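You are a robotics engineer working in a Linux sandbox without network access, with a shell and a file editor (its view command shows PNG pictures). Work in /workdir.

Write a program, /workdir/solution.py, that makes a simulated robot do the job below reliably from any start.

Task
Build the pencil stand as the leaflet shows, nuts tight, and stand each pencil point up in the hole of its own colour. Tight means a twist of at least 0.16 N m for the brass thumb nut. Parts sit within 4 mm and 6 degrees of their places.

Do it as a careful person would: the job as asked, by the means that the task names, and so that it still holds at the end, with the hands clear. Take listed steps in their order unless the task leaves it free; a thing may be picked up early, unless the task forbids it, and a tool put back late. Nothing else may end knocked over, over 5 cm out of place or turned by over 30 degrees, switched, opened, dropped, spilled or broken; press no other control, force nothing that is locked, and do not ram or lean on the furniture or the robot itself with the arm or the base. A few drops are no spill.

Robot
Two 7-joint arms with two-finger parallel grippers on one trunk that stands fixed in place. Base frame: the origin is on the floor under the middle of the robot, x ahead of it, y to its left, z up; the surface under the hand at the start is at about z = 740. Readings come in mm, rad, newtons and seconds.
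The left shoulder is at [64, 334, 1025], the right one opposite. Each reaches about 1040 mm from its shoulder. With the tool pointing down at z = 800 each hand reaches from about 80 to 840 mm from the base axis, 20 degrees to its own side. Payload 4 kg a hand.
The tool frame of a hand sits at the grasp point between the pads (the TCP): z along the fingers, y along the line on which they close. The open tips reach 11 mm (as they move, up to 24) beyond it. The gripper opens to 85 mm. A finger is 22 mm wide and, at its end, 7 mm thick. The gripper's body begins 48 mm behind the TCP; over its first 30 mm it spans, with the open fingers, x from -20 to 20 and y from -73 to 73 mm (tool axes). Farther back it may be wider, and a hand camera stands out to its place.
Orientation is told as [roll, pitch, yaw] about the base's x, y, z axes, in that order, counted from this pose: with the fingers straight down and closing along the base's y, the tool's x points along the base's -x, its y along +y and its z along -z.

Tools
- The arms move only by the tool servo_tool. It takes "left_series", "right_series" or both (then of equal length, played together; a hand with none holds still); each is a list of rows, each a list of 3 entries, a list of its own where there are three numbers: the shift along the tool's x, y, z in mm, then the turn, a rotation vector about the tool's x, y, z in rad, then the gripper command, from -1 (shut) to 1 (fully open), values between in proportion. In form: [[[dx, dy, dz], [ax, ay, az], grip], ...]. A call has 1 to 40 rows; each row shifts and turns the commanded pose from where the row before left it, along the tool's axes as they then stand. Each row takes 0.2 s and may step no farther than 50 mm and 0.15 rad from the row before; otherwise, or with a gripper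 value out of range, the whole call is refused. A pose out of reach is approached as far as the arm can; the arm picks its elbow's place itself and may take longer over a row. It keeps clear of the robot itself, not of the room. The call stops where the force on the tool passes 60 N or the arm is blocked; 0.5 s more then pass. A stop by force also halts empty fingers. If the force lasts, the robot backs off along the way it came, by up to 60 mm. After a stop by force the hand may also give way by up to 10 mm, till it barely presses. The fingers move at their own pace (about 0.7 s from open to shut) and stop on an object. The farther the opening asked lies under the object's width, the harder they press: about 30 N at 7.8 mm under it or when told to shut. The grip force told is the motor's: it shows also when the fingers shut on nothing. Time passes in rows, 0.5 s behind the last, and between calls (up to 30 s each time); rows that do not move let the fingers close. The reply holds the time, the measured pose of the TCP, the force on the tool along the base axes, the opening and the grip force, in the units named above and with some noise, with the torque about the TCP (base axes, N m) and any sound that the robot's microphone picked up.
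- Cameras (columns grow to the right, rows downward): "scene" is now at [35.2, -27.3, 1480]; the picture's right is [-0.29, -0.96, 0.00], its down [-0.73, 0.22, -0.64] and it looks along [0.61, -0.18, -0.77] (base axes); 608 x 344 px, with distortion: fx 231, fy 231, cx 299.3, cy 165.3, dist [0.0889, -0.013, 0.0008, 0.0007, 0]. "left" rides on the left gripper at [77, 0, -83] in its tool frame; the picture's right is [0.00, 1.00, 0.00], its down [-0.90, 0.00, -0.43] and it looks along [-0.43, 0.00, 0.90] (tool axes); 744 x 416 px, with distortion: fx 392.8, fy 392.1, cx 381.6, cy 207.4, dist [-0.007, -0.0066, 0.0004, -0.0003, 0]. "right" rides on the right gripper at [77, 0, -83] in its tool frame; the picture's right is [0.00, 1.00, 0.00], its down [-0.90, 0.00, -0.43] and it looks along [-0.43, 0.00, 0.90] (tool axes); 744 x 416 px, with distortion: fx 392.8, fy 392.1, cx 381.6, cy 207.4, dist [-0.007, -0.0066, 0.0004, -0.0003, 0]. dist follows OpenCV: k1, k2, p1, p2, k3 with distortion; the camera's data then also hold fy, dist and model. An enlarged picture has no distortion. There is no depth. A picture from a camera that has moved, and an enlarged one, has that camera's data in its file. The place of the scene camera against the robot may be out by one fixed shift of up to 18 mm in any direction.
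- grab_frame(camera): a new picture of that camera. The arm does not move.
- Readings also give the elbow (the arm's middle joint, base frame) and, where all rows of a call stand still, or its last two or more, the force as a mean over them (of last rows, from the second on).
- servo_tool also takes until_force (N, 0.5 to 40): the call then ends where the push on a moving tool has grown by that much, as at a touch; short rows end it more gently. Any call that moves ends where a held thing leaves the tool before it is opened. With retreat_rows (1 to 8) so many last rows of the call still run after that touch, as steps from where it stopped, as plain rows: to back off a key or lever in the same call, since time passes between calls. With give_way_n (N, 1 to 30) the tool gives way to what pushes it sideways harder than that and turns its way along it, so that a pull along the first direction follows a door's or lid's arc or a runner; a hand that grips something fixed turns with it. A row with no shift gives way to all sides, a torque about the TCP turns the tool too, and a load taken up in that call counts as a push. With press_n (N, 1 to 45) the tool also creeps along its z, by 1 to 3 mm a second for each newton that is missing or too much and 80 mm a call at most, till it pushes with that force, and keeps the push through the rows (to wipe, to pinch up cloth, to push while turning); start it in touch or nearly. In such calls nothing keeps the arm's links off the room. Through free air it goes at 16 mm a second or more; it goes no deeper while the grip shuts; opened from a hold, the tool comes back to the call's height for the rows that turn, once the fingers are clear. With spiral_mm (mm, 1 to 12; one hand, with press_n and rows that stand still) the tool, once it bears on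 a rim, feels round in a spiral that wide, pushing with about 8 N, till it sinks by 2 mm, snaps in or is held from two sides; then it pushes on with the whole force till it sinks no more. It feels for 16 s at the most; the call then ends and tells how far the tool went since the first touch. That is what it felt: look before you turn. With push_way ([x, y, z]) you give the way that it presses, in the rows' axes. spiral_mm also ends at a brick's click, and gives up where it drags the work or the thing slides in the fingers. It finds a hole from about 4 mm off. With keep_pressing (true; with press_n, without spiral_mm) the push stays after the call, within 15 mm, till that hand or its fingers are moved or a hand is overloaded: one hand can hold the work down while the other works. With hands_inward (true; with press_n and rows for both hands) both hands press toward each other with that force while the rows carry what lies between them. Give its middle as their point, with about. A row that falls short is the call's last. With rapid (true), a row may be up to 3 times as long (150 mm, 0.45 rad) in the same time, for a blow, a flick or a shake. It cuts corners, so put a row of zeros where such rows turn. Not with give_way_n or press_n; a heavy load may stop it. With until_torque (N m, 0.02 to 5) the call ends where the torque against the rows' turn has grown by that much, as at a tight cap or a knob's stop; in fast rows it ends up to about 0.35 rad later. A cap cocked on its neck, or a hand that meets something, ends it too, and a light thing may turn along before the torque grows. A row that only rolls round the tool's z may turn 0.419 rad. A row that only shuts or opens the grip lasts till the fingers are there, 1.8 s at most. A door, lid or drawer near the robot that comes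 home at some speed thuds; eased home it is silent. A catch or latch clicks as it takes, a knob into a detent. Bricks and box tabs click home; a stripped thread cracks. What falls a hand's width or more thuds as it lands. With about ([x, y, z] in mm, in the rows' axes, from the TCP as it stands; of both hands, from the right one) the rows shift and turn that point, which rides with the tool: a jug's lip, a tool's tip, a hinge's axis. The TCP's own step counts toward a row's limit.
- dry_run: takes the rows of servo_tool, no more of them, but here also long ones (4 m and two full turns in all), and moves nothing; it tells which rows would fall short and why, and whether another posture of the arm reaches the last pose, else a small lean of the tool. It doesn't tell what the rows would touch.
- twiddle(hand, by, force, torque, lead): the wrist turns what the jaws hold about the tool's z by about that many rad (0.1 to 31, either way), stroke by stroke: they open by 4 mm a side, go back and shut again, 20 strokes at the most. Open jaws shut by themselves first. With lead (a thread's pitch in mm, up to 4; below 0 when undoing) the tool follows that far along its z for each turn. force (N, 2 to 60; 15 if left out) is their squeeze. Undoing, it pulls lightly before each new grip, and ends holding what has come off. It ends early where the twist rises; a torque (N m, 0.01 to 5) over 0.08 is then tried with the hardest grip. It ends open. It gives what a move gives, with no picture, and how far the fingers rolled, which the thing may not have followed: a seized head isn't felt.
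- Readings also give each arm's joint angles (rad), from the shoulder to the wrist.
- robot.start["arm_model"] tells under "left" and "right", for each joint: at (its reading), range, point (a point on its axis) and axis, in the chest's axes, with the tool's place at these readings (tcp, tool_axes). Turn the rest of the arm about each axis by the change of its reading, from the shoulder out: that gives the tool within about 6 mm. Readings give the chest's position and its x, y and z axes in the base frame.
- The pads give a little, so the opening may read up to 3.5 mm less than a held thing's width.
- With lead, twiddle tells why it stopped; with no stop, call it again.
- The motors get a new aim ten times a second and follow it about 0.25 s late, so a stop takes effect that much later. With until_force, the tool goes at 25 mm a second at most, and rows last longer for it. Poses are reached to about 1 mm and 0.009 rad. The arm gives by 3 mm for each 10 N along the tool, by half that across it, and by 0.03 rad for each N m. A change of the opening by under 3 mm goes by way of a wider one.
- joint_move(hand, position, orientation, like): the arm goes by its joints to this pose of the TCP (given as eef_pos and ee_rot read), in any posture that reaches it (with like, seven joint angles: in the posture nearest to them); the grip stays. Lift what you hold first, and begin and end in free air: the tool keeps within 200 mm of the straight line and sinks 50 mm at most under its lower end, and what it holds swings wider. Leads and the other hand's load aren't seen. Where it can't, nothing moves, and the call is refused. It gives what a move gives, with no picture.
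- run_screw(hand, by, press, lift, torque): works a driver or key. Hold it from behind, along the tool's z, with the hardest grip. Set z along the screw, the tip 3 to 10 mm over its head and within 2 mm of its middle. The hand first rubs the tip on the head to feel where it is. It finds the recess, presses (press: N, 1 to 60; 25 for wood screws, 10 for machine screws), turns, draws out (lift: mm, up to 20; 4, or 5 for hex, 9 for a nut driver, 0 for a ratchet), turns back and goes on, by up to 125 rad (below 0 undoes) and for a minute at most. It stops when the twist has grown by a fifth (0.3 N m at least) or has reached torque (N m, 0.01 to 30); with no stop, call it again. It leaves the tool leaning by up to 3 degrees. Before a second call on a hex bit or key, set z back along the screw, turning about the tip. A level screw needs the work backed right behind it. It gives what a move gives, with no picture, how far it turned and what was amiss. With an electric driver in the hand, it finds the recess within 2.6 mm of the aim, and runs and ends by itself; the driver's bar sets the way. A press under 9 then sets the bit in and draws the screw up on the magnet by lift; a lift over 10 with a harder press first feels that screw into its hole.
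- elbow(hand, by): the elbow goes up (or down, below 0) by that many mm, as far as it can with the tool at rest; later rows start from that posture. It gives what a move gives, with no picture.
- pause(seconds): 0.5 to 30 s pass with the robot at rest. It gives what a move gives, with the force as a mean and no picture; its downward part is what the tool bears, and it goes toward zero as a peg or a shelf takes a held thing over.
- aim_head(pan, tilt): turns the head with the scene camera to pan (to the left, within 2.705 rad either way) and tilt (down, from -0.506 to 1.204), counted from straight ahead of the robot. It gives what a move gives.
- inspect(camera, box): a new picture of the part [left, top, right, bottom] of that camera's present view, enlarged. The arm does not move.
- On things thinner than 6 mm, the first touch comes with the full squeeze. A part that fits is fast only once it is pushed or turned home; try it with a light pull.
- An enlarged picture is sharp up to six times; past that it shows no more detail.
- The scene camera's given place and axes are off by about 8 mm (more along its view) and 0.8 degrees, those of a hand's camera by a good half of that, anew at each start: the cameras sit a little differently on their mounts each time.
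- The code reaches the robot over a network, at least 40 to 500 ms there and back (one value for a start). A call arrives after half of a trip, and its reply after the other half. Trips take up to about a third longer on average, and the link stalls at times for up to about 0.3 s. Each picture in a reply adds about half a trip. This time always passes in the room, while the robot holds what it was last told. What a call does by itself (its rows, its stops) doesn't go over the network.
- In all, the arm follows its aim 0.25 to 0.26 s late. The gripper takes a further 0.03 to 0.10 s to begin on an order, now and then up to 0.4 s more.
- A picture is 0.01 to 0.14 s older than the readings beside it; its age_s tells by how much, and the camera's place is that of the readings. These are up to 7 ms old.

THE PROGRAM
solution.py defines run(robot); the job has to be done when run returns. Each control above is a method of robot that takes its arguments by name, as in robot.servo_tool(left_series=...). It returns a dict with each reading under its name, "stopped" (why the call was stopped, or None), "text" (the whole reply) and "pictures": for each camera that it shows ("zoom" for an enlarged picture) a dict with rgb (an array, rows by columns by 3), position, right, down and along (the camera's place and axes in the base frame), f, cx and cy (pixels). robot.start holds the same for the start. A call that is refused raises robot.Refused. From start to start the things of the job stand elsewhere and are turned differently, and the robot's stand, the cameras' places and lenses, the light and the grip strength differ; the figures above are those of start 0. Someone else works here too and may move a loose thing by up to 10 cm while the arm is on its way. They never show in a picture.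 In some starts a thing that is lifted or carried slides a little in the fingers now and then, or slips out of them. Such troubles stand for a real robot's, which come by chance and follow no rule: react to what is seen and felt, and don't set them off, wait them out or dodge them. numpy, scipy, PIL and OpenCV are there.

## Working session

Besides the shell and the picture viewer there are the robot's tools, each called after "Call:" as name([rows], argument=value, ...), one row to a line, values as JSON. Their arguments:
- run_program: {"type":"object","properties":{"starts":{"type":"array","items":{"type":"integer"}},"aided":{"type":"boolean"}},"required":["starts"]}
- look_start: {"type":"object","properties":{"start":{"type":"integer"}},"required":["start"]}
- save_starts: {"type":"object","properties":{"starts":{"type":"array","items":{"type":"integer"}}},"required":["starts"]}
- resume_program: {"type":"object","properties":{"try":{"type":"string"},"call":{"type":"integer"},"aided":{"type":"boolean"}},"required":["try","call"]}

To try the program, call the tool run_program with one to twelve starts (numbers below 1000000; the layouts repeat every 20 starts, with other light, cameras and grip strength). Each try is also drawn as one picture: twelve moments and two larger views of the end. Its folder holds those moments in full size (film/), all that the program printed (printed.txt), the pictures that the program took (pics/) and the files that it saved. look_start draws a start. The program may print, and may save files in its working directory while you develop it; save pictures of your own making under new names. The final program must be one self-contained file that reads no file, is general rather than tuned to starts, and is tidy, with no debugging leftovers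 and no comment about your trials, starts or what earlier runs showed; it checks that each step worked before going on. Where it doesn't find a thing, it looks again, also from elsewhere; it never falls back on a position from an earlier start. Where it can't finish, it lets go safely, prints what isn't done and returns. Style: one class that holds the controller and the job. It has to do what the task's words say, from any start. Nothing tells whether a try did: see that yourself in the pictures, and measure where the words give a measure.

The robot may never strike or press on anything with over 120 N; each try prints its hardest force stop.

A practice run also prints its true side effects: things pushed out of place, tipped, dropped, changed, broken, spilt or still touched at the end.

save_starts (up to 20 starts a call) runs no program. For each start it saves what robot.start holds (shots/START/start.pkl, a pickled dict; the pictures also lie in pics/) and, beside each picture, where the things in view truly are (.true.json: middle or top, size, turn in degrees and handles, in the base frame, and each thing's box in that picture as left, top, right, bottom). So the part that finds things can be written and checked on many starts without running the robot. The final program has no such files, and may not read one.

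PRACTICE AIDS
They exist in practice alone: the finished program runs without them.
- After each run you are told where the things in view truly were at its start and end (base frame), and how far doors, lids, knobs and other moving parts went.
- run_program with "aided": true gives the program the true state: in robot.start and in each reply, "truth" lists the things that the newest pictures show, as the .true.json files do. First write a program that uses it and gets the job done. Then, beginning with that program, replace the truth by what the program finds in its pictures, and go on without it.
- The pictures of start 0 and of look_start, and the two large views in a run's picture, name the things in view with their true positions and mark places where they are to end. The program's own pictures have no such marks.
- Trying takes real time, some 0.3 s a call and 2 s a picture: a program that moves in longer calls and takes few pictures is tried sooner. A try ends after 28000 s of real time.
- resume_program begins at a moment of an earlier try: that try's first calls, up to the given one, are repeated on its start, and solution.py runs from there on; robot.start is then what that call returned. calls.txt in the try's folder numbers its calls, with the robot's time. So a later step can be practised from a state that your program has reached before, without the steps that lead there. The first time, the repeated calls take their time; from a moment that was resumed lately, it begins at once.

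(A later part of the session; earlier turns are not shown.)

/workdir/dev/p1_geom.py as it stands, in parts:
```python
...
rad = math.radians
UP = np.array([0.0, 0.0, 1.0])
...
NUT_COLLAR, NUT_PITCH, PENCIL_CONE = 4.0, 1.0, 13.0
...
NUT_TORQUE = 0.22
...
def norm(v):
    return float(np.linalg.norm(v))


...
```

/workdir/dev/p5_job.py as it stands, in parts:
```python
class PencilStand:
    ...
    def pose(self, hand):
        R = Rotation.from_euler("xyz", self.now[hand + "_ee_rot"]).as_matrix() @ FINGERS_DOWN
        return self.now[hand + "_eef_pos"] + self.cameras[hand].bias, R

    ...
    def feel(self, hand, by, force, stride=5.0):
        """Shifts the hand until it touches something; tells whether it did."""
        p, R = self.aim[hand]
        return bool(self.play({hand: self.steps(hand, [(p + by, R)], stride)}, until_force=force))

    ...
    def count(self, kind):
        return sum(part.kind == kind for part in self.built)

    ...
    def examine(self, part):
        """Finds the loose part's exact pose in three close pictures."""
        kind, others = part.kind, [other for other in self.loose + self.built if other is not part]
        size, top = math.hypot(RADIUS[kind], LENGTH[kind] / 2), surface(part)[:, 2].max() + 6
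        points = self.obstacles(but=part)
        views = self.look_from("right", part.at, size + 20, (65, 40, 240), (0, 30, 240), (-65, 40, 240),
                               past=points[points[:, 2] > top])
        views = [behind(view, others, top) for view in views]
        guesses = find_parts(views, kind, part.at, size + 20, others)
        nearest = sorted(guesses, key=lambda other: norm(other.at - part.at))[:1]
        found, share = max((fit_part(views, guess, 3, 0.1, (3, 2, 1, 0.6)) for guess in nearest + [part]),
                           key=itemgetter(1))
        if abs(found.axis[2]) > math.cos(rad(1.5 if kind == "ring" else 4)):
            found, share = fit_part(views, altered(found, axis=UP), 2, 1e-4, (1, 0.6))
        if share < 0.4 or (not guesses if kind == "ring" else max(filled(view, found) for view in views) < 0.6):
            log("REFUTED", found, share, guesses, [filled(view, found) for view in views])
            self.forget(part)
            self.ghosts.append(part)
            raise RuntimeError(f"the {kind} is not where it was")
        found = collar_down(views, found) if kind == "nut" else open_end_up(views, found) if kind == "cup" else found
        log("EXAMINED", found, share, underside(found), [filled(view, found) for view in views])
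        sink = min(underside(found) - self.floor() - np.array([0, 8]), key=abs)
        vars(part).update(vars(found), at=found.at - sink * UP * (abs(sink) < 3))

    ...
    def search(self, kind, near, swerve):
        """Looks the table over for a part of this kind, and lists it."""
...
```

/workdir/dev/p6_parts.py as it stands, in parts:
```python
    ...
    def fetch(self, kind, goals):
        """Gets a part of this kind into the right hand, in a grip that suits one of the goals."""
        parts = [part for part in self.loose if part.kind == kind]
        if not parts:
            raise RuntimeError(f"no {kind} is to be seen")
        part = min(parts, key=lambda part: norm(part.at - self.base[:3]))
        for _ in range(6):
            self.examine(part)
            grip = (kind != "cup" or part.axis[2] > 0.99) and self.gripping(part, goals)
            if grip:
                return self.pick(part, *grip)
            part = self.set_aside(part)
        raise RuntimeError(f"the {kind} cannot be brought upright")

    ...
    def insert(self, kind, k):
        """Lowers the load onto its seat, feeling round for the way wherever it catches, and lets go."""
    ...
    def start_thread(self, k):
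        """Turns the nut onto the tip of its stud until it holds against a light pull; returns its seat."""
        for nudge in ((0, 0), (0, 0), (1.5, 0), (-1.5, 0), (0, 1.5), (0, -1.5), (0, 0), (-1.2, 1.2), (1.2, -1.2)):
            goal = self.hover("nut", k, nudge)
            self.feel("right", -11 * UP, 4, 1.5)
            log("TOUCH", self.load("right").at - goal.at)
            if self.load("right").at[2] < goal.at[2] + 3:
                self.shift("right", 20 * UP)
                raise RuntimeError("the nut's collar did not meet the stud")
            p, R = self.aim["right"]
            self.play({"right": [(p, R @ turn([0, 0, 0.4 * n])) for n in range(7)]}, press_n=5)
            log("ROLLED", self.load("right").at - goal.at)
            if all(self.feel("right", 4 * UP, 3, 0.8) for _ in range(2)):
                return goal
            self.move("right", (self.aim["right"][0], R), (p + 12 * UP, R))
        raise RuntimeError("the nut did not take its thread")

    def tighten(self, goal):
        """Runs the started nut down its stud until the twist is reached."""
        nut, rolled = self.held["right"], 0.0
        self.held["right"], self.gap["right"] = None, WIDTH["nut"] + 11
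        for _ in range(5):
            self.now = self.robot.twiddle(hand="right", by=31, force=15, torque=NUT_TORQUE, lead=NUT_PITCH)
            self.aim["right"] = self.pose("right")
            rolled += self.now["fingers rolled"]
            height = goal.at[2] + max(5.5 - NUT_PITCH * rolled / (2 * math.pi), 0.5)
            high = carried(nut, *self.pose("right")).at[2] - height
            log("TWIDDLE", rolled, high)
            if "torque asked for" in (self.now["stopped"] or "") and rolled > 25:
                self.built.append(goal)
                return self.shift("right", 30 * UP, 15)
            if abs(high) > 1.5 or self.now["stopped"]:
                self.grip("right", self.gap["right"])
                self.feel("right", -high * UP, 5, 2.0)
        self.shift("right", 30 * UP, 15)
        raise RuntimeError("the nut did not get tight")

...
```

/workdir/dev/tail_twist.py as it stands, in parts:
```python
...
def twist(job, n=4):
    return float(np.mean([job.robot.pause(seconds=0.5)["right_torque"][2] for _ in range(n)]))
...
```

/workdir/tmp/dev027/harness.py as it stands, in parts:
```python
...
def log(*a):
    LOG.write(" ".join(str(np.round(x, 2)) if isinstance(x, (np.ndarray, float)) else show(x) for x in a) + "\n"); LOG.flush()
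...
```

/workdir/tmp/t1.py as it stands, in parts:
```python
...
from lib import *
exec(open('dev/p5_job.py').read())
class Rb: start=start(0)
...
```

```bash
cd /workdir; grep -nE "STAND|TOUCH|ROLLED|ABOVE|HELD|EXAMINED|^> (fit|tighten|start_thread)|^!" runs/031_start76/log.txt | cut -c1-200 | sed -n 28,100p
```

```text
248:ABOVE [ 0.08 -0.49 21.31]
251:TOUCH [0.06 0.31 0.06]
257:STAND 0.69 [ 0.64  0.42 -0.   -0.53]
259:> fit [nut, 0] 
271:EXAMINED <nut [ 743.5 -164.8  750.4] [-0.036  0.125  0.991] 0.6> 0.78 739.98 [0.99, 1.00, 1.00]
287:HELD <nut [ 0.6  0.  19.7] [ 0.006  0.002 -1.   ] 0.6>
288:> start_thread [0] 
292:STAND 0.6 [-0.28 -1.28 -0.    0.03]
295:ABOVE [ 0.55 -0.29 12.27]
298:TOUCH [0.05 0.51 7.47]
301:ROLLED [ 1.05 -1.7   5.87]
309:STAND 0.66 [-0.6   0.12 -0.    0.94]
312:ABOVE [ 0.02 -0.28 12.36]
315:TOUCH [0.23 0.06 6.76]
318:ROLLED [ 0.44 -1.59  5.57]
326:STAND 0.69 [-0.33  0.23 -0.    0.01]
329:ABOVE [ 1.28 -0.64 11.97]
332:TOUCH [0.69 0.6  5.97]
335:ROLLED [ 1.81 -2.21  5.07]
345:STAND 0.64 [ 0.36 -0.36 -0.   -0.11]
348:ABOVE [-1.41  0.53 12.78]
351:TOUCH [-1.41  0.33  5.78]
354:ROLLED [-0.8  -0.35  5.38]
364:STAND 0.66 [-0.1  -0.03 -0.   -0.  ]
367:ABOVE [ 0.29  1.3  12.58]
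370:TOUCH [0.45 1.31 5.68]
373:ROLLED [ 1.01 -0.81  5.28]
383:STAND 0.66 [ 0.13 -0.27 -0.    0.03]
386:ABOVE [-0.41 -1.74 12.38]
389:TOUCH [ 0.69 -1.42  7.78]
392:ROLLED [ 0.54 -3.83  4.48]
402:STAND 0.66 [-0.47  0.3  -0.    0.05]
405:ABOVE [ 0.3  -0.66 12.39]
408:TOUCH [0.26 0.01 5.79]
411:ROLLED [ 0.6  -0.95  4.99]
419:STAND 0.64 [ 0.32  0.18 -0.   -0.07]
424:ABOVE [-1.72  1.34 11.89]
427:TOUCH [-0.82  1.84  5.29]
430:ROLLED [-0.24  0.39  5.29]
440:STAND 0.65 [-0.15 -0.28 -0.    0.05]
443:ABOVE [ 1.27 -1.65 11.99]
446:TOUCH [ 1.08 -0.72  6.59]
449:ROLLED [ 1.36 -3.36  3.9 ]
454:! start_thread the nut did not take its thread
455:! fit the nut did not take its thread
456:! attempt the nut did not take its thread
486:FOUND STAND 0.66 [ 627.23 -210.11  824.72    4.29]
510:> fit [nut, 0] 
522:EXAMINED <nut [493.9 -10.7 750.2] [-0.  0.  1.] 0.58> 0.79 741.15 [0.99, 1.00, 1.00]
538:HELD <nut [ 0.6  0.  20.2] [ 0.001 -0.002 -1.   ] 0.58>
539:> start_thread [0] 
543:STAND 0.6 [-0.01 -1.07 -0.   -0.49]
546:ABOVE [ 0.07 -0.89 12.1 ]
549:TOUCH [ 0.27 -0.99  7.9 ]
552:ROLLED [ 1.5  -2.27  7.7 ]
560:STAND 0.63 [-0.23  0.23 -0.   -0.18]
563:ABOVE [-0.2   0.02 13.01]
566:TOUCH [-0.4   0.12  7.71]
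569:ROLLED [ 1.59 -1.08  7.61]
577:STAND 0.64 [ 0.24  0.02 -0.01 -1.46]
580:ABOVE [ 0.88 -0.49 12.31]
583:TOUCH [ 0.78 -0.79  7.61]
586:ROLLED [ 2.06 -2.06  7.61]
594:STAND 0.64 [ 0.22 -0.17 -0.   -0.12]
597:ABOVE [-1.96  0.41 13.01]
600:TOUCH [-0.85 -0.95  7.51]
603:ROLLED [ 1.66 -1.46  5.02]
609:> tighten [<nut [ 654.4 -235.   833.7] [0. 0. 1.] 0>] 
622:STAND 0.48 [ 1.64 -1.65 -0.   -0.56]
624:> fit [nut, 1] 
636:EXAMINED <nut [757.5  77.7 749.9] [ 0. -0.  1.] 0.81> 0.86 740.91 [0.99, 1.00, 0.99]
654:HELD <nut [-0.2  0.  20.3] [ 0.34 -0.   -0.94] 0.81>
677:EXAMINED <nut [450.1 -20.6 749.6] [-0.  0.  1.] 0> 0.83 740.6 [0.99, 0.96, 1.00]
```

```bash
cd /workdir; sed -n 286,345p runs/031_start77/log.txt | cut -c1-330 | grep -v miss; echo; sed -n 288,330p runs/031_start76/log.txt | cut -c1-300 | grep -v miss
```

```text
> start_thread [0] 
  #120 t=295.8 servo_tool {'right_series': 10} right p=[600.8, -196.5, 873.5] F=[0.3, -0.6, -0.9] T=[-0.01, -0.03, -0.01] w=23.8 ff=39.2 j=[0.1, 0.8, -0.3, 1.3, 0.3, 1.1, 1.0] 
  #121 t=0.0 inspect {'camera': 'right', 'box': [0, 0, 744, 416]} {'0.98 times; it has an f, cx and cy of its own': ''}
STAND 0.57 [ 0.26 -0.36 -0.    0.2 ]
  #122 t=298.2 servo_tool {'right_series': 1} right p=[601.1, -197.3, 866.7] F=[0.0, 0.1, -0.3] T=[0.0, -0.01, 0.02] w=23.8 ff=38.9 j=[0.1, 0.8, -0.3, 1.3, 0.3, 1.1, 1.0] 
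ABOVE [ 0.37  0.37 12.2 ]
  #123 t=300.6 servo_tool {'until_force': 4, 'right_series': 8} right p=[601.0, -198.0, 862.8] F=[0.6, 0.8, -0.4] T=[-0.01, -0.04, 0.0] w=23.8 ff=39.2 j=[0.1, 0.8, -0.3, 1.3, 0.3, 1.1, 1.0] {'stopped': "stopped in row 8 (right hand): the force on the tool changed by as much as was asked; the commanded pose now lies on the row's 
TOUCH [ 0.27 -0.33  8.3 ]
  #124 t=305.3 servo_tool {'press_n': 5, 'right_series': 7} right p=[601.9, -197.8, 862.5] F=[0.7, -1.5, 4.6] T=[-0.05, -0.03, 0.02] w=23.8 ff=38.3 j=[0.4, 0.8, 0.3, 1.4, -0.2, 1.0, -1.0] 
ROLLED [1.15 0.26 8.  ]
  #125 t=307.3 servo_tool {'until_force': 3, 'right_series': 5} right p=[600.4, -198.0, 862.6] F=[-0.4, 0.3, 0.2] T=[-0.01, 0.03, 0.01] w=23.8 ff=39.1 j=[0.4, 0.8, 0.3, 1.4, -0.2, 1.0, -1.0] 
  #126 t=310.6 servo_tool {'right_series': 9} right p=[601.3, -197.5, 876.4] F=[0.6, -0.4, -0.7] T=[0.02, -0.02, -0.03] w=22.0 ff=39.0 j=[-0.2, 0.9, -0.9, 1.3, 0.7, 1.2, 0.7] 
  #127 t=312.1 servo_tool {'right_series': 3} right p=[601.4, -198.0, 874.3] F=[-0.2, -0.1, -0.1] T=[-0.02, 0.01, 0.0] w=22.0 ff=39.0 j=[-0.2, 0.9, -0.9, 1.3, 0.7, 1.2, 0.7] 
  #128 t=0.0 inspect {'camera': 'right', 'box': [0, 0, 744, 416]} {'0.98 times; it has an f, cx and cy of its own': ''}
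STAND 0.24 [0.18 0.18 0.   0.87]
> find_stand [] 
  #129 t=317.6 servo_tool {'right_series': 14} right p=[569.2, -231.0, 1056.1] F=[-0.4, 0.7, -0.5] T=[-0.01, -0.04, -0.04] w=22.0 ff=38.8 j=[0.6, 0.6, 0.9, 1.2, -0.5, 1.6, -1.4] 
  #130 t=0.0 inspect {'camera': 'right', 'box': [0, 0, 744, 416]} {'0.98 times; it has an f, cx and cy of its own': ''}
  #131 t=323.3 servo_tool {'right_series': 14} right p=[538.7, -127.5, 1060.8] F=[0.6, -0.5, -0.6] T=[0.05, 0.02, 0.0] w=22.0 ff=39.2 j=[0.0, 0.6, -0.9, 1.1, 0.6, 1.6, 1.4] 
  #132 t=0.0 inspect {'camera': 'right', 'box': [0, 0, 744, 416]} {'0.98 times; it has an f, cx and cy of its own': ''}
  #133 t=329.6 servo_tool {'right_series': 14} right p=[566.6, -215.2, 982.6] F=[0.0, -0.1, -0.5] T=[0.0, -0.03, -0.04] w=22.0 ff=38.5 j=[0.8, 0.7, 1.2, 1.4, -0.8, 1.5, -1.3] 
  #134 t=0.0 inspect {'camera': 'right', 'box': [137, 29, 632, 305]} {'1.49 times; it has an f, cx and cy of its own': ''}
  #135 t=334.7 servo_tool {'right_series': 13} right p=[549.8, -168.2, 987.7] F=[0.2, 0.3, 0.2] T=[-0.04, 0.03, -0.01] w=22.0 ff=39.0 j=[-0.2, 0.9, -1.5, 1.3, 1.0, 1.7, 1.1] 
  #136 t=0.0 inspect {'camera': 'right', 'box': [139, 32, 622, 303]} {'1.53 times; it has an f, cx and cy of its own': ''}
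FOUND STAND 0.65 [ 565.61 -191.18  825.25    2.7 ]
  #137 t=338.2 servo_tool {'right_series': 8} right p=[599.2, -196.9, 873.6] F=[0.5, 0.6, 0.1] T=[0.01, -0.01, -0.01] w=22.0 ff=38.8 j=[-0.2, 1.0, -1.0, 1.3, 0.8, 1.3, 0.6] 
  #138 t=0.0 inspect {'camera': 'right', 'box': [0, 0, 744, 416]} {'0.98 times; it has an f, cx and cy of its own': ''}
STAND 0.66 [ 0.59 -0.74 -0.   -0.74]
  #139 t=340.0 servo_tool {'right_series': 1} right p=[602.4, -199.5, 867.2] F=[0.5, -0.9, 0.1] T=[0.03, 0.02, 0.04] w=22.0 ff=38.6 j=[-0.2, 1.0, -1.0, 1.3, 0.8, 1.3, 0.7] 
ABOVE [ 0.8  -0.92 12.72]
  #140 t=342.2 servo_tool {'until_force': 4, 'right_series': 8} right p=[602.0, -200.4, 863.7] F=[0.1, 0.2, -0.2] T=[-0.02, 0.02, 0.02] w=22.0 ff=39.5 j=[-0.2, 1.0, -1.0, 1.3, 0.8, 1.3, 0.7] {'stopped': "stopped in row 6 (right hand): the force on the tool changed by as much as was asked; the commanded pose now lies on the row's
TOUCH [ 0.38 -1.86  9.22]
  #141 t=346.9 servo_tool {'press_n': 5, 'right_series': 7} right p=[602.8, -200.7, 863.8] F=[0.4, -1.4, 4.0] T=[0.04, -0.03, 0.0] w=22.0 ff=38.7 j=[0.0, 0.8, -0.4, 1.4, 0.3, 1.1, -1.4] 
ROLLED [ 1.22 -1.68  9.32]
  #142 t=348.2 servo_tool {'until_force': 3, 'right_series': 5} right p=[602.5, -200.5, 863.8] F=[0.5, -0.2, 0.2] T=[0.02, 0.0, -0.03] w=22.0 ff=38.9 j=[0.0, 0.8, -0.4, 1.3, 0.3, 1.1, -1.4] {'stopped': "stopped in row 2 (right hand): the force on the tool changed by as much as was asked; the commanded pose now lies on the row's 
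  #143 t=350.0 servo_tool {'until_force': 3, 'right_series': 5} right p=[602.5, -199.2, 867.7] F=[-0.7, 0.0, -0.1] T=[0.02, 0.04, 0.03] w=22.0 ff=39.1 j=[0.0, 0.8, -0.4, 1.3, 0.3, 1.1, -1.4] 
  #144 t=353.4 servo_tool {'right_series': 9} right p=[600.2, -201.0, 874.8] F=[-0.4, -0.2, 0.0] T=[0.03, 0.01, 0.01] w=22.0 ff=39.0 j=[-0.3, 1.0, -1.1, 1.3, 0.9, 1.3, 0.6] 
  #145 t=354.6 servo_tool {'right_series': 1} right p=[601.7, -198.2, 874.5] F=[-0.6, 0.4, -0.7] T=[0.01, -0.02, -0.02] w=22.0 ff=39.6 j=[-0.3, 1.0, -1.1, 1.3, 0.9, 1.3, 0.6] 
  #146 t=0.0 inspect {'camera': 'right', 'box': [0, 0, 744, 416]} {'0.98 times; it has an f, cx and cy of its own': ''}
STAND 0.64 [ 0.15  0.11 -0.    0.12]
  #147 t=356.2 servo_tool {'right_series': 1} right p=[604.0, -197.1, 866.7] F=[0.1, -0.1, -0.6] T=[0.02, 0.01, 0.0] w=22.0 ff=38.6 j=[-0.3, 1.0, -1.1, 1.3, 0.9, 1.3, 0.6] 

> start_thread [0] 
  #120 t=243.4 servo_tool {'right_series': 6} right p=[656.0, -234.6, 873.2] F=[-0.5, 0.5, 0.2] T=[0.01, 0.0, -0.01] w=23.9 ff=24.0 j=[0.2, 0.8, 0.1, 1.1, -0.1, 1.2, 1.2] 
  #121 t=0.0 inspect {'camera': 'right', 'box': [0, 0, 744, 416]} {'0.98 times; it has an f, cx and cy of its own': ''}
STAND 0.6 [-0.28 -1.28 -0.    0.03]
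  #122 t=244.3 servo_tool {'right_series': 1} right p=[655.0, -235.5, 865.7] F=[-0.2, 1.6, 0.2] T=[0.02, -0.01, 0.0] w=23.9 ff=23.9 j=[0.2, 0.8, 0.1, 1.2, -0.1, 1.1, 1.2] 
ABOVE [ 0.55 -0.29 12.27]
  #123 t=246.3 servo_tool {'until_force': 4, 'right_series': 8} right p=[654.5, -234.7, 860.9] F=[0.2, 0.2, -0.2] T=[-0.02, 0.02, -0.01] w=23.6 ff=23.9 j=[0.2, 0.8, 0.1, 1.2, -0.1, 1.1, 1.2] {'stopped': "stopped in row 7 (right hand): the force on the tool changed by as much as was asked; the comman
TOUCH [0.05 0.51 7.47]
  #124 t=250.8 servo_tool {'press_n': 5, 'right_series': 7} right p=[655.3, -235.8, 859.3] F=[0.2, -2.0, 3.3] T=[-0.03, -0.04, -0.04] w=22.4 ff=23.6 j=[0.4, 0.9, 0.6, 1.2, -0.5, 1.2, -0.9] 
ROLLED [ 1.05 -1.7   5.87]
  #125 t=253.2 servo_tool {'until_force': 3, 'right_series': 5} right p=[654.8, -235.6, 861.1] F=[-0.2, 0.1, -0.4] T=[0.02, -0.01, 0.03] w=22.4 ff=23.9 j=[0.4, 0.9, 0.6, 1.2, -0.5, 1.2, -0.9] 
  #126 t=255.9 servo_tool {'right_series': 9} right p=[653.0, -234.4, 871.3] F=[0.2, 0.3, -0.8] T=[-0.01, -0.01, -0.01] w=22.4 ff=23.5 j=[-0.3, 1.1, -1.1, 1.1, 0.9, 1.4, 0.7] 
  #127 t=257.3 servo_tool {'right_series': 3} right p=[654.9, -234.8, 873.7] F=[-0.2, -0.6, -1.0] T=[-0.01, -0.01, -0.01] w=22.4 ff=23.5 j=[-0.3, 1.1, -1.1, 1.1, 0.9, 1.4, 0.7] 
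  #128 t=0.0 inspect {'camera': 'right', 'box': [0, 0, 744, 416]} {'0.98 times; it has an f, cx and cy of its own': ''}
STAND 0.66 [-0.6   0.12 -0.    0.94]
  #129 t=258.2 servo_tool {'right_series': 1} right p=[654.3, -234.7, 865.8] F=[0.8, -0.3, -0.9] T=[-0.01, 0.03, 0.02] w=22.4 ff=23.4 j=[-0.3, 1.1, -1.1, 1.1, 0.9, 1.4, 0.7] 
ABOVE [ 0.02 -0.28 12.36]
  #130 t=260.1 servo_tool {'until_force': 4, 'right_series': 8} right p=[654.5, -234.4, 860.2] F=[-1.1, 0.7, 1.0] T=[-0.01, -0.02, 0.0] w=22.4 ff=23.2 j=[-0.3, 1.1, -1.1, 1.1, 0.9, 1.4, 0.7] {'stopped': "stopped in row 7 (right hand): the force on the tool changed by as much as was asked; the comman
TOUCH [0.23 0.06 6.76]
  #131 t=264.5 servo_tool {'press_n': 5, 'right_series': 7} right p=[654.4, -235.0, 859.0] F=[-0.1, -0.1, 6.1] T=[0.0, 0.05, 0.0] w=22.4 ff=23.7 j=[-0.1, 0.9, -0.5, 1.2, 0.4, 1.2, -1.5] 
ROLLED [ 0.44 -1.59  5.57]
  #132 t=266.0 servo_tool {'until_force': 3, 'right_series': 5} right p=[654.4, -234.4, 860.7] F=[0.3, 0.5, -0.5] T=[0.0, 0.01, -0.01] w=22.4 ff=22.9 j=[-0.1, 0.9, -0.5, 1.2, 0.4, 1.2, -1.5] 
  #133 t=269.4 servo_tool {'right_series': 9} right p=[654.4, -233.5, 870.1] F=[-0.2, 1.0, -0.7] T=[-0.01, 0.06, -0.03] w=22.4 ff=24.1 j=[-0.3, 1.1, -1.1, 1.1, 0.9, 1.4, 0.7] 
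  #134 t=270.7 servo_tool {'right_series': 3} right p=[655.0, -235.1, 872.8] F=[-1.0, -0.4, -0.2] T=[-0.07, 0.01, 0.02] w=22.4 ff=23.1 j=[-0.3, 1.1, -1.1, 1.1, 0.9, 1.4, 0.7] 
  #135 t=0.0 inspect {'camera': 'right', 'box': [0, 0, 744, 416]} {'0.98 times; it has an f, cx and cy of its own': ''}
STAND 0.69 [-0.33  0.23 -0.    0.01]
  #136 t=271.6 servo_tool {'right_series': 1} right p=[655.2, -235.0, 865.4] F=[0.2, -0.8, -0.7] T=[0.01, 0.04, 0.01] w=22.4 ff=24.0 j=[-0.3, 1.1, -1.1, 1.1, 0.9, 1.4, 0.7] 
ABOVE [ 1.28 -0.64 11.97]
  #137 t=273.8 servo_tool {'until_force': 4, 'right_series': 8} right p=[654.6, -233.8, 859.4] F=[-0.1, 0.2, -0.1] T=[0.01, 0.03, -0.01] w=22.4 ff=23.2 j=[-0.3, 1.1, -1.1, 1.1, 0.9, 1.4, 0.7] {'stopped': "stopped in row 8 (right hand): the force on the tool changed by as much as was asked; the comma
```

```bash
cd /workdir; python3 - <<'EOF'
import glob,re,numpy as np
rows=[]
for f in sorted(glob.glob('runs/0[23]*/log.txt')):
    if f.split('/')[1][:3]<'020': continue
    L=open(f).read().split('\n')
    for i,l in enumerate(L):
        m=re.match(r'EXAMINED <nut \[(.*?)\] \[(.*?)\] .*?> (\S+) (\S+)',l)
        if m:
            at=np.array(m[1].split(),float); ax=np.array(m[2].split(),float)
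            t=np.degrees(np.arccos(min(abs(ax[2])/np.linalg.norm(ax),1)))
            # following outcome
            n=0;out=''
            for l2 in L[i+1:]:
                if l2.startswith('EXAMINED'): break
                if l2.startswith('ROLLED'): n+=1
                if l2.startswith('! '): out=l2[:60]; break
                if l2.startswith('> tighten'): out='ok'; break
            rows.append((t,f.split('/')[1],at,m[3],m[4],n,out))
print(len(rows))
for r in sorted(rows,key=lambda r:r[0]):
    if 0.5<r[0]<40: print(round(r[0],1),*r[1:])
import collections
print(collections.Counter(r[5] for r in rows if r[0]<0.5 and r[5]))
print(collections.Counter(r[6] for r in rows if r[0]<0.5 and r[5]))
EOF
```

```text
338
4.1 020_start41 [ 469.  -189.8  750.6] 0.72 740.8 1 ok
4.4 028_start64 [486.9 -60.2 749.4] 0.81 739.54 1 ok
4.6 028_start62 [658.1 -58.  757.1] 0.75 747.17 0 ! start_thread test
4.9 027_start76 [390.   59.  750.6] 0.8 740.68 1 ok
5.0 020_start45 [557.8  -8.3 757.9] 0.86 747.96 1 ok
5.1 020_start45 [678.3 -50.4 758.6] 0.85 748.59 1 ok
5.7 028_start62 [659.9 -55.5 757.2] 0.73 747.11 0 ! start_thread test
5.8 027_start81 [ 449.3 -135.8  750.7] 0.72 740.54 2 ok
6.2 020_start51 [ 647.6 -127.7  757.9] 0.79 747.73 0 ! start_thread the nut slipped out of the right hand
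6.3 020_start51 [ 597.9 -111.8  758.1] 0.8 747.84 1 ok
6.6 027_start84 [486.3 -59.8 749.3] 0.75 738.96 1 ok
7.5 031_start76 [ 743.5 -164.8  750.4] 0.78 739.98 9 ! start_thread the nut did not take its thread
9.2 020_start49 [ 601.  -221.7  839.4] 0.64 828.59 0 ! pick the fingers did not close on the nut
10.2 020_start49 [ 602.  -220.4  839. ] 0.6 828.05 0 ! pick the fingers did not close on the nut
10.4 028_start73 [ 648.8 -183.7  754.5] 0.68 743.51 0 ! start_thread test
10.5 025_start73 [ 649.3 -183.6  753.3] 0.69 742.32 0 ! set_down the nut slipped out of the right hand
13.0 027_start81 [670.4 -82.9 751.1] 0.68 739.6 9 ! start_thread the nut did not take its thread
13.1 020_start41 [669.9 -84.  751.3] 0.6 739.83 1 ok
13.3 024_start70 [ 536.9 -210.1  835.4] 0.87 823.87 9 ! start_thread the nut did not take its thread
13.7 024_start70 [ 537.  -210.   835.3] 0.89 823.75 0 
13.7 024_start61 [670.7 -83.8 751.1] 0.88 739.55 0 ! start_thread the nut slipped out of the right hand
14.1 022_start1 [669.8 -84.2 751.9] 0.83 744.29 0 
14.5 026_start61 [670.6 -83.5 751.4] 0.89 739.66 0 ! start_thread the nut slipped out of the right hand
15.0 023_start1 [669.8 -84.  751.7] 0.86 743.86 0 
15.3 020_start45 [738.8 -81.3 750.1] 0.69 738.22 0 ! examine the nut is not where it was
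25.2 020_start53 [ 647.4 -181.8  751.3] 0.54 741.93 0 
25.9 028_start76 [ 810.9 -238.4  751.8] 0.79 742.27 3 ! start_thread the nut slipped out of the right hand
29.2 020_start50 [569.8 -82.7 752.7] 0.49 742.76 0 
Counter({1: 80, 2: 33, 4: 17, 5: 5, 9: 3, 8: 2, 3: 1, 6: 1})
Counter({'ok': 137, '! start_thread the nut did not take its thread': 3, '! start_thread the nut slipped out of the right hand': 1, '! start_thread test': 1})
```

```bash
cd /workdir; python3 - <<'EOF'
import glob,re,numpy as np,collections
rows=[]
def z(l): return float(re.search(r'p=\[.*?, .*?, (.*?)\]',l)[1])
def F(l): return float(re.search(r'F=\[.*?, .*?, (.*?)\]',l)[1])
for f in sorted(glob.glob('runs/0[23]*/log.txt')):
    L=[l for l in open(f).read().split('\n') if 'miss' not in l]
    for i,l in enumerate(L):
        if l.startswith('ROLLED'):
            r=np.array(l[8:-1].split(),float); t=np.array(L[i-2][7:-1].split(),float)
            a=L[i+1]; b=L[i+2]
            if 'until_force' not in a: continue
            two='until_force' in b
            rows.append((f.split('/')[1],t[2],r[2],F(L[i-1]),'stopped' in a,round(z(a)-z(L[i-1]),1),F(a),two and 'stopped' in b,round(z(b)-z(a),1) if two else None,F(b) if two else None))
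print(len(rows))
g=collections.defaultdict(list)
for r in rows: g[r[4],r[7]].append(r)
for k,v in g.items():
    print(k,len(v),'rolled z hist',np.histogram([r[2] for r in v],[0,4,5,5.5,6,6.5,7,8,12])[0],'rise1',np.percentile([r[5] for r in v],[5,25,50,75,95]))
for r in g[False,False][:40]: print(r)
for r in g[True,True][:15]: print(r)
EOF
```

```text
331
(True, True) 146 rolled z hist [ 0 10 62 58  8  2  4  0] rise1 [0.  0.  0.  0.  0.1]
(False, False) 93 rolled z hist [ 3  1  8  6  1  0 26 29] rise1 [0.   0.1  0.9  1.7  2.94]
(True, False) 92 rolled z hist [ 0  2  4  0  1  2 39 35] rise1 [-0.2  0.   0.   0.1  0.2]
('020_start46', np.float64(7.9), np.float64(5.4), 4.6, False, 0.0, -1.3, False, None, None)
('020_start46', np.float64(7.7), np.float64(7.7), 6.2, False, 0.5, -0.6, False, None, None)
('020_start46', np.float64(7.9), np.float64(7.6), 4.8, False, 0.6, 0.3, False, None, None)
('020_start54', np.float64(3.43), np.float64(3.33), 4.8, False, 2.0, -0.5, False, None, None)
('020_start54', np.float64(3.43), np.float64(3.33), 5.1, False, 0.9, -1.0, False, None, None)
('020_start54', np.float64(13.71), np.float64(13.61), 4.6, False, 3.0, -0.3, False, None, None)
('020_start54', np.float64(13.62), np.float64(14.01), 4.6, False, 2.2, -0.2, False, None, None)
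('020_start54', np.float64(13.92), np.float64(13.81), 3.6, False, 0.8, -0.5, False, None, None)
('020_start54', np.float64(13.62), np.float64(13.81), 3.4, False, 2.3, -0.6, False, None, None)
('020_start54', np.float64(13.72), np.float64(13.72), 3.8, False, 2.3, -0.6, False, None, None)
('020_start54', np.float64(13.62), np.float64(13.62), 3.3, False, 1.7, -0.5, False, None, None)
('020_start54', np.float64(13.59), np.float64(13.59), 2.1, False, 2.2, -0.5, False, None, None)
('020_start54', np.float64(13.9), np.float64(13.89), 4.6, False, 0.5, 0.0, False, None, None)
('020_start54', np.float64(13.9), np.float64(13.69), 4.9, False, 1.7, -1.0, False, None, None)
('020_start54', np.float64(13.9), np.float64(13.7), 3.1, False, 2.9, -0.4, False, None, None)
('020_start54', np.float64(13.7), np.float64(13.8), 5.0, False, 3.9, -0.3, False, None, None)
('020_start54', np.float64(13.81), np.float64(13.6), 4.7, False, 3.1, 0.1, False, None, None)
('020_start54', np.float64(13.91), np.float64(13.7), 3.7, False, 1.8, -0.8, False, None, None)
('020_start54', np.float64(14.0), np.float64(13.8), 4.7, False, 2.5, -0.1, False, None, None)
('020_start54', np.float64(14.11), np.float64(14.09), 5.1, False, 2.8, -0.4, False, None, None)
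('020_start54', np.float64(14.01), np.float64(14.1), 6.5, False, 0.5, -0.9, False, None, None)
('020_start54', np.float64(14.11), np.float64(14.1), 3.3, False, 2.2, -1.1, False, None, None)
('020_start54', np.float64(14.01), np.float64(13.9), 4.7, False, 3.3, 0.2, False, None, None)
('020_start54', np.float64(14.11), np.float64(13.7), 4.3, False, 3.3, -0.4, False, None, None)
('020_start55', np.float64(7.8), np.float64(7.6), 5.5, False, 0.5, -0.6, False, None, None)
('020_start55', np.float64(7.6), np.float64(7.7), 5.0, False, 0.0, 1.6, False, None, None)
('024_start60', np.float64(8.1), np.float64(7.21), 4.6, False, 0.1, 1.6, False, None, None)
('024_start62', np.float64(8.01), np.float64(8.02), 4.5, False, 0.8, 0.1, False, None, None)
('024_start62', np.float64(8.01), np.float64(8.02), 3.9, False, 1.5, 0.1, False, None, None)
('024_start62', np.float64(7.92), np.float64(7.92), 6.6, False, 1.0, 0.7, False, None, None)
('024_start62', np.float64(7.9), np.float64(7.9), 3.7, False, 0.6, 0.0, False, None, None)
('024_start64', np.float64(7.9), np.float64(8.0), 5.6, False, 0.4, 0.0, False, None, None)
('024_start66', np.float64(7.9), np.float64(5.5), 5.5, False, 0.0, -2.6, False, None, None)
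('024_start66', np.float64(7.8), np.float64(5.4), 6.5, False, 0.0, -1.1, False, None, None)
('024_start66', np.float64(8.0), np.float64(8.01), 4.4, False, -0.2, 0.3, False, None, None)
('024_start66', np.float64(7.6), np.float64(7.9), 4.8, False, 1.3, 0.7, False, None, None)
('024_start70', np.float64(8.71), np.float64(6.11), 3.5, False, 2.3, -0.3, False, None, None)
('024_start70', np.float64(8.92), np.float64(7.32), 3.5, False, 1.4, -0.1, False, None, None)
('024_start70', np.float64(8.42), np.float64(7.32), 3.5, False, 0.9, -1.4, False, None, None)
('024_start70', np.float64(8.23), np.float64(8.34), 4.1, False, 1.8, -0.2, False, None, None)
('020_start41', np.float64(8.83), np.float64(6.42), 4.2, True, 0.0, 0.8, True, 0.0, -0.4)
('020_start41', np.float64(6.8), np.float64(6.0), 5.0, True, 0.0, 0.2, True, 0.0, 0.1)
('020_start41', np.float64(7.9), np.float64(5.7), 2.7, True, 0.0, -0.1, True, 0.0, -0.9)
('020_start42', np.float64(6.2), np.float64(5.4), 5.1, True, 0.0, 1.2, True, 0.0, 0.6)
('020_start42', np.float64(5.9), np.float64(5.3), 4.0, True, 0.1, -0.3, True, 0.0, 0.3)
('020_start45', np.float64(8.64), np.float64(5.43), 5.5, True, 0.0, 0.1, True, 0.0, 0.7)
('020_start45', np.float64(8.76), np.float64(6.16), 4.9, True, 0.0, -0.4, True, 0.0, -0.5)
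('020_start45', np.float64(8.31), np.float64(5.6), 5.0, True, 0.0, 0.9, True, 0.0, 1.2)
('020_start46', np.float64(5.7), np.float64(5.1), 2.9, True, 0.0, -0.4, True, 0.0, -1.2)
('020_start46', np.float64(5.91), np.float64(5.41), 4.7, True, 0.1, -0.4, True, 0.0, 0.0)
('020_start46', np.float64(5.91), np.float64(5.3), 3.6, True, 0.0, 0.3, True, 0.0, 0.4)
('020_start49', np.float64(5.4), np.float64(4.79), 5.8, True, -0.1, 0.0, True, 0.0, -0.9)
('020_start49', np.float64(4.48), np.float64(-3.52), 4.4, True, 0.1, 0.9, True, 0.5, 0.4)
('020_start50', np.float64(7.92), np.float64(5.42), 3.9, True, 0.0, 0.9, True, 0.0, -0.7)
('020_start50', np.float64(5.7), np.float64(5.6), 3.4, True, 0.0, -1.1, True, 0.0, 0.1)
```

```bash
cd /workdir; cat dev/ed.py; python3 - <<'EOF'
import sys; sys.path.insert(0,'dev')
def sub(f,a,b):
    s=open(f).read(); assert s.count(a)==1,(f,a,s.count(a)); open(f,'w').write(s.replace(a,b))
sub('dev/p5_job.py','math.cos(rad(1.5 if kind == "ring" else 4))','math.cos(rad({"ring": 1.5, "nut": 8}.get(kind, 4)))')
sub('dev/p6_parts.py','grip = (kind != "cup" or part.axis[2] > 0.99) and','grip = (kind not in ("nut", "cup") or part.axis[2] > 0.99) and')
sub('dev/p6_parts.py','''        for nudge in ((0, 0), (0, 0), (1.5, 0), (-1.5, 0), (0, 1.5), (0, -1.5), (0, 0), (-1.2, 1.2), (1.2, -1.2)):
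''','''        for nudge in ((0, 0), (-1.5, 0), (0, 0), (0, 1.5), (-1.2, 1.2), (1.5, 0), (0, -1.5), (0, 0), (1.2, -1.2)):
''')
sub('dev/p6_parts.py','''            if all(self.feel("right", 4 * UP, 3, 0.8) for _ in range(2)):
                return goal
''','''            self.feel("right", 4 * UP, 3, 0.8)  # This first lift only takes the press off.
            if self.feel("right", 4 * UP, 3, 0.8):
                return goal
''')
sub('dev/p6_parts.py','''    def tighten(self, goal):
        """Runs the started nut down its stud until the twist is reached."""
''','''    def twist(self, by, torque):
        """Turns the nut between the fingers; tells whether the torque was reached."""
        self.now = self.robot.twiddle(hand="right", by=by, force=15, torque=torque, lead=NUT_PITCH)
        self.aim["right"] = self.pose("right")
        return "torque asked for" in (self.now["stopped"] or "")

    def tighten(self, goal):
        """Runs the started nut down its stud until it is tight, and gives it a last, firmer pull."""
''')
sub('dev/p6_parts.py','''            self.now = self.robot.twiddle(hand="right", by=31, force=15, torque=NUT_TORQUE, lead=NUT_PITCH)
            self.aim["right"] = self.pose("right")
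            rolled +=''','''            tight = self.twist(31, NUT_TORQUE)
            rolled +=''')
sub('dev/p6_parts.py','''            if "torque asked for" in (self.now["stopped"] or "") and rolled > 25:
                self.built.append(goal)
''','''            if tight and rolled > 25:
                self.built.append(goal)
                self.twist(0.5, 1.3 * NUT_TORQUE)
''')
EOF
sed -n '/def start_thread/,/def fit(/p' dev/p6_parts.py; cat dev/p7_pencils.py
```

```text
def sub(f, old, new):
    p='/workdir/dev/'+f; s=open(p).read()
    assert s.count(old)==1, (f, s.count(old), old[:60])
    open(p,'w').write(s.replace(old,new))
def between(f, a, b, new):
    p='/workdir/dev/'+f; s=open(p).read()
    assert s.count(a)==1, (f, s.count(a), a)
    i=s.index(a); j=s.index(b,i+1) if b else len(s)
    open(p,'w').write(s[:i]+new+s[j:])
    def start_thread(self, k):
        """Turns the nut onto the tip of its stud until it holds against a light pull; returns its seat."""
        for nudge in ((0, 0), (-1.5, 0), (0, 0), (0, 1.5), (-1.2, 1.2), (1.5, 0), (0, -1.5), (0, 0), (1.2, -1.2)):
            goal = self.hover("nut", k, nudge)
            self.feel("right", -11 * UP, 4, 1.5)
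            log("TOUCH", self.load("right").at - goal.at)
            if self.load("right").at[2] < goal.at[2] + 3:
                self.shift("right", 20 * UP)
                raise RuntimeError("the nut's collar did not meet the stud")
            p, R = self.aim["right"]
            self.play({"right": [(p, R @ turn([0, 0, 0.4 * n])) for n in range(7)]}, press_n=5)
            log("ROLLED", self.load("right").at - goal.at)
            self.feel("right", 4 * UP, 3, 0.8)  # This first lift only takes the press off.
            if self.feel("right", 4 * UP, 3, 0.8):
                return goal
            self.move("right", (self.aim["right"][0], R), (p + 12 * UP, R))
        raise RuntimeError("the nut did not take its thread")

    def twist(self, by, torque):
        """Turns the nut between the fingers; tells whether the torque was reached."""
        self.now = self.robot.twiddle(hand="right", by=by, force=15, torque=torque, lead=NUT_PITCH)
        self.aim["right"] = self.pose("right")
        return "torque asked for" in (self.now["stopped"] or "")

    def tighten(self, goal):
        """Runs the started nut down its stud until it is tight, and gives it a last, firmer pull."""
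        nut, rolled = self.held["right"], 0.0
        self.held["right"], self.gap["right"] = None, WIDTH["nut"] + 11
        for _ in range(5):
            tight = self.twist(31, NUT_TORQUE)
            rolled += self.now["fingers rolled"]
            height = goal.at[2] + max(5.5 - NUT_PITCH * rolled / (2 * math.pi), 0.5)
            high = carried(nut, *self.pose("right")).at[2] - height
            log("TWIDDLE", rolled, high)
            if tight and rolled > 25:
                self.built.append(goal)
                self.twist(0.5, 1.3 * NUT_TORQUE)
                return self.shift("right", 30 * UP, 15)
            if abs(high) > 1.5 or self.now["stopped"]:
                self.grip("right", self.gap["right"])
                self.feel("right", -high * UP, 5, 2.0)
        self.shift("right", 30 * UP, 15)
        raise RuntimeError("the nut did not get tight")

    def fit(self, kind, k):

    # Handling pencils. The right hand picks one up, the left turns it upright, and the right takes it by its point.

    def survey_tray(self, colours, swerve):
        """Finds the tray, and lists the pencils of these colours that lie in it."""
        centre = self.tray.mean(0) if len(self.tray) else self.base[:3] - [0, 300, 10]
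        self.tray = find_flat(self.scan(centre, 460, swerve), "tray", TABLE + 16, centre, 330)
        if len(self.tray):
            centre = self.tray.mean(0)
            found = find_pencils(self.scan(centre, 340, swerve), centre, np.ptp(self.tray, axis=0)[:2] / 2 + 40)
            self.loose = name_pencils(found, colours, self.loose)
            log("TRAY", centre, np.ptp(self.tray, axis=0), found, self.loose)

    def search_pencil(self, colour, near, swerve):
        """Looks the table over for the pencil of this colour."""
        for centre, views in self.patches(near, swerve):
            found = find_pencils([keyed(view, colour) for view in views], centre, 200)
            found = [p for p in found if all(distance_to(q, p.at) > 4 for q in self.loose + self.built)]
            log("PATCH", centre, found)
            for pencil in name_pencils(found, [colour], []):
                heading = math.degrees(bearing(pencil.axis) - bearing(pencil.at - self.shoulder["right"]))
                views = self.look_from("right", pencil.at, 105, (heading + 90, 25, 290), (heading - 90, 25, 290))
                pencil = at_rest(fit_pencil([keyed(view, colour) for view in views], pencil, 4, 0.04, 20))
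                log("CLOSE", pencil)
                if pencil.score > 0.3:
                    self.loose.append(pencil)
                    return pencil
        raise RuntimeError(f"the {colour} pencil is not to be seen")

    def locate(self, k, anew, near, swerve):
        """The k-th pencil, as listed or looked for anew."""
        colours = list(PAINTS)[k:]
        self.loose = [part for part in self.loose if hasattr(part, "colour")]
        if anew or all(pencil.colour != colours[0] for pencil in self.loose):
            self.park("left")
            self.survey_tray(colours, swerve)
        listed = [pencil for pencil in self.loose if pencil.colour == colours[0]]
        return listed[0] if listed else self.search_pencil(colours[0], near, swerve)

    def meeting(self):
        """The place beside the stand where the hands meet, and the axes of the left and the right hand there."""
        place = np.array([min(self.base[0] - 132, 410), self.base[1] - 242, TABLE + 110])
        return place, tool_axes(rad(-75), rad(90)), tool_axes(rad(15))

    def pencil_grip(self, pencil):
        """A free pose of the right hand, with its opening, that grips the pencil across."""
        shoulder, things, ground = self.shoulder["right"], self.obstacles(but=pencil), self.ground()
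        stand = np.vstack([surface(part) for part in self.built])
        options = []
        for along, side, lean in product(range(-70, 71, 10), (-1, 1), (0, -15, 15, -30, 30)):
            x, pinch = side * pencil.axis, pencil.at + along * pencil.axis
            z = turn(x * rad(lean)) @ unit(x * x[2] - UP)
            p, R = pinch - (fingertip(15) - 7) * z, np.c_[x, np.cross(z, x), z]
            if self.reaches("right", p, R, 7) and lowest(p - 4 * z, R, 12) > TABLE - 1.5:
                cramped = clearance(np.vstack([stand, ground[ground[:, 2] > pinch[2] - 3]]), p, R, 15) < 4
                options.append((abs(along - 8) + 3 * abs(lean) + 150 * cramped + strain(shoulder, p, R), p, R))
        for (gap, room), (_, p, R) in product(((14, 0), (12, 0), (11, -2)), sorted(options, key=itemgetter(0))):
            if all(clearance(things, p - back * R[:, 2], R, gap) > room for back in (3, 15, 35)):
                return p, R, gap
        raise RuntimeError(f"the {pencil.colour} pencil cannot be gripped where it is")

    def hand_over(self, giver, taker, p, back):
        """The taker goes on to p and grips the pencil; the giver lets go and draws back."""
        if self.feel(taker, p - self.aim[taker][0], 4) and norm(p - self.pose(taker)[0]) > 3:
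            self.withdraw(taker, 44, 60)
            raise RuntimeError(f"the {taker} hand touched the pencil too soon")
        pencil, kept, self.held[giver] = self.load(giver), self.held[giver], None
        if self.grip(taker, 0) < 3:
            self.held[giver] = kept
            self.withdraw(taker, 44, 60)
            raise RuntimeError(f"the {taker} hand did not get the pencil")
        held = in_tool(pencil, *self.pose(taker))
        log("HANDED", held)
        self.held[taker] = altered(held, at=held.at * [1, 0, 1], axis=unit(held.axis * [1, 0, 1]))
        self.withdraw(giver, 44, back)

    def turn_upright(self):
        """Changes the right hand's grip from across the pencil to along it, with the point inside the hand."""
        (place, upright, R), held = self.meeting(), self.held["right"]
        ahead, self.gap["left"] = upright[:, 2], 44.0
        if self.pose("left")[1][2, 2] < -0.5:
            self.travel(right=(place + 100 * ahead, R))
            self.swing_to("left", place - 110 * ahead + 250 * UP, upright @ turn([0, -0.2, 0]), WRIST_UP)
            self.travel(left=(place - 110 * ahead, upright))
        axis, taken = R[:, 0] * np.sign(held.axis[0]), -held.at[0] * held.axis[0]
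        taken += -46 if taken > -25 else 46
        place = place + max(taken + 20, 0) * UP + 22 * R[:, 0] * (taken * held.axis[0] > 0)
        p, Q = place - (fingertip(8) - 9) * ahead, np.c_[axis, np.cross(ahead, axis), ahead]
        self.travel(right=(place - taken * axis - R @ held.at, R), left=(p - 95 * ahead, Q))
        self.move("left", (p - 30 * ahead, Q))
        self.hand_over("right", "left", p + self.load("right").at + taken * axis - place, 110 - taken)
        self.move("left", (self.aim["left"][0], upright))
        pencil = self.load("left")
        p = pencil.at + 48 * pencil.axis + fingertip(8) * UP
        self.move("right", (p + 50 * UP, R))
        self.hand_over("left", "right", p, 95)

    def gauge(self):
        """Shows the pencil to the left hand's camera, and corrects its place in the right hand, never to shorter."""
        (place, _, R), held = self.meeting(), self.held["right"]
        self.travel(right=(place - 30 * UP - R @ end_of(held, -1), R))
        seen, share = fit_in_jaws(self.look("left", place + 25 * UP, 80), held, *self.pose("right"))
        log("GAUGE", share, end_of(seen, -1) - end_of(held, -1), end_of(seen, 1) - end_of(held, 1))
        aside, _, longer = end_of(seen, -1) - end_of(held, -1)
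        if share > (0.8 if abs(aside) > 2.5 else 0.6):
            self.held["right"] = altered(seen, at=seen.at + min(longer, 0) * seen.axis)

    def threading(self, hole, R, z):
        """The pose that holds the pencil through the hole with its butt at height z, as upright as the reach allows."""
        shoulder, butt = self.shoulder["right"], end_of(self.held["right"], -1)
        for lean in np.radians(np.arange(0, 10, 0.25)):
            tilt = turn(lean * unit(np.cross(hole - shoulder, UP)))
            p = hole + (z - hole[2]) * tilt[:, 2] - tilt @ R @ butt
            if wrist_distance(shoulder, p, tilt @ R) < 725:
                break
        return p, tilt @ R

    def beside_hole(self, k):
        wheel = self.wheel()[1]
        return around(wheel[:3], HOLE_CIRCLE + 4, wheel[3] - (k + 0.4) * math.pi / 6)

    def carry_round(self, k):
        """Carries the pencil round the stand to just above the ring, beside the k-th hole; returns the hand's axes."""
        wheel, held = self.wheel()[1], self.held["right"]
        hole, (p0, R0) = holes_of(wheel)[k], self.aim["right"]
        first, last = bearing(p0 - wheel[:3]), bearing(hole - wheel[:3])
        outward = bearing(hole - self.shoulder["right"])
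        start = wrap(bearing(R0[:, 0]) - outward)
        end = wrap(last + math.pi / 2 - outward, math.pi)
        sweep, way = wrap(last - first), []
        for s in np.linspace(0, 1, 2 + int(abs(sweep) / 0.5)):
            R = tool_axes(outward + start + s * (end - start))
            R = turn(swing(R @ held.axis, UP)) @ R
            way.append(self.threading(around(wheel[:3], 95, first + s * sweep), R, wheel[2] + 17))
        way.append(self.threading(self.beside_hole(k), R, wheel[2] + 13))
        self.move("right", (np.r_[p0[:2], way[0][0][2]], R0), *way)
        return R

    def lower(self, place, R, heights):
        """Takes the pencil's butt down through these heights until it touches; returns its height there, or None."""
        p, Q = self.threading(place, R, heights[0])
        self.settle("right", p, Q, end_of(self.held["right"], -1))
        log("ABOVE", end_of(self.load("right"), -1) - place)
        miss = self.aim["right"][0] - p
        path = [self.threading(place, R, z) for z in heights[1:]]
        touched = self.play({"right": [(p + miss, Q) for p, Q in path]}, until_force=4)
        log("SUNK", end_of(self.load("right"), -1) - place)
        return end_of(self.load("right"), -1)[2] if touched else None

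    def sink(self, k, R):
        """Feels the pencil's length on the ring and lowers it through the k-th hole; tells whether it is home."""
        place, held = self.beside_hole(k), self.held["right"]
        top, floor, hole = place[2], self.base[2], holes_of(self.wheel()[1])[k]
        reached = self.lower(place, R, np.arange(top + 13, top - 26, -2))
        if reached:
            held.at, reached = held.at + (top - reached) * held.axis, top
            self.shift("right", 6 * UP)
        heights = np.r_[np.arange(top + 4, top - 5, -2), np.linspace(top - 14, floor + 12, 5),
                        np.arange(floor + 4, floor - 22, -2)]
        for nudge in NUDGES:
            if not reached:
                break
            place, start = hole + R @ (self.offset + nudge), min(reached, top) + 6
            reached = self.lower(place, R, np.r_[start, heights[heights < start]])
            if reached and reached < top - 10 < start:
                self.offset = np.clip(self.offset + 0.6 * nudge, -2.5, 2.5)
            if reached and reached < floor - POCKET_DEPTH / 2 - 1:
                return True
        self.move("right", self.threading(place, R, top + 30), stride=15.0)
        return False

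    def stand(self, k, pencil):
        """Stands the pencil in the k-th hole."""
        self.pick(pencil, *self.pencil_grip(pencil), pencil)
        self.turn_upright()
        for _ in range(3):
            self.gauge()
            R = self.carry_round(k)
            if self.check_stand() and self.sink(k, R):
                pocket = np.r_[holes_of(self.wheel()[1])[k][:2], self.base[2] - POCKET_DEPTH]
                self.built.append(standing_on("pencil", pocket, colour=pencil.colour, lacquer=pencil.lacquer))
                self.withdraw("right", 16, 65)
                return
        raise RuntimeError(f"the {pencil.colour} pencil did not go into its pocket")
```

```bash
cd /workdir; python3 - <<'EOF'
import glob,re,numpy as np,collections
tot=[]
for f in sorted(glob.glob('runs/0[23]*/log.txt')):
    L=[l for l in open(f).read().split('\n') if 'miss' not in l]
    for i,l in enumerate(L):
        if l.startswith('> tighten'):
            r=[x for x in L[max(i-4,0):i] if x.startswith('ROLLED')]
            if not r: continue
            z=float(r[-1][8:-1].split()[2]); tw=[]; out='ok'
            for x in L[i+1:]:
                if x.startswith('TWIDDLE'): tw.append(x[8:])
                if x.startswith('! '): out=x; break
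                if x.startswith('STAND'): break
            tot.append(float(tw[-1].split()[0]) if tw else 0)
            if z>6.5 or z<4.5 or out!='ok' or len(tw)!=3: print(f.split('/')[1],z,tw,out)
print(len(tot),np.percentile(tot,[0,5,25,50,75,95,100]))
EOF
```

```text
020_start49 -3.52 ['14.84 -5.27', '31.76 1.88', '48.17 1.98', '66.15 -0.52', '82.73 1.48'] ! tighten the nut did not get tight
020_start51 6.83 ['15.01 2.71', '32.99 -0.37', '37.23 -0.77'] ok
020_start54 -4.67 ['15.01 -6.57', '32.99 2.64', '46.43 -1.06', '46.43 2.03', '49.39 2.23'] ! tighten the nut did not get tight
024_start61 7.2 ['14.49 3.0', '30.19 -0.2', '35.59 -0.29'] ok
027_start84 7.06 ['15.01 2.29', '32.99 -0.93', '37.23 -1.73'] ok
028_start73 7.8 ['14.49 0.71', '30.19 1.71', '38.28 -1.1'] ok
028_start75 7.1 ['14.31 1.98', '30.02 0.68', '35.87 0.2'] ok
031_start77 6.92 ['14.66 2.06', '32.64 -0.37', '35.78 -0.58'] ok
146 [35.1  35.36 35.6  35.78 36.39 37.76 82.73]
```

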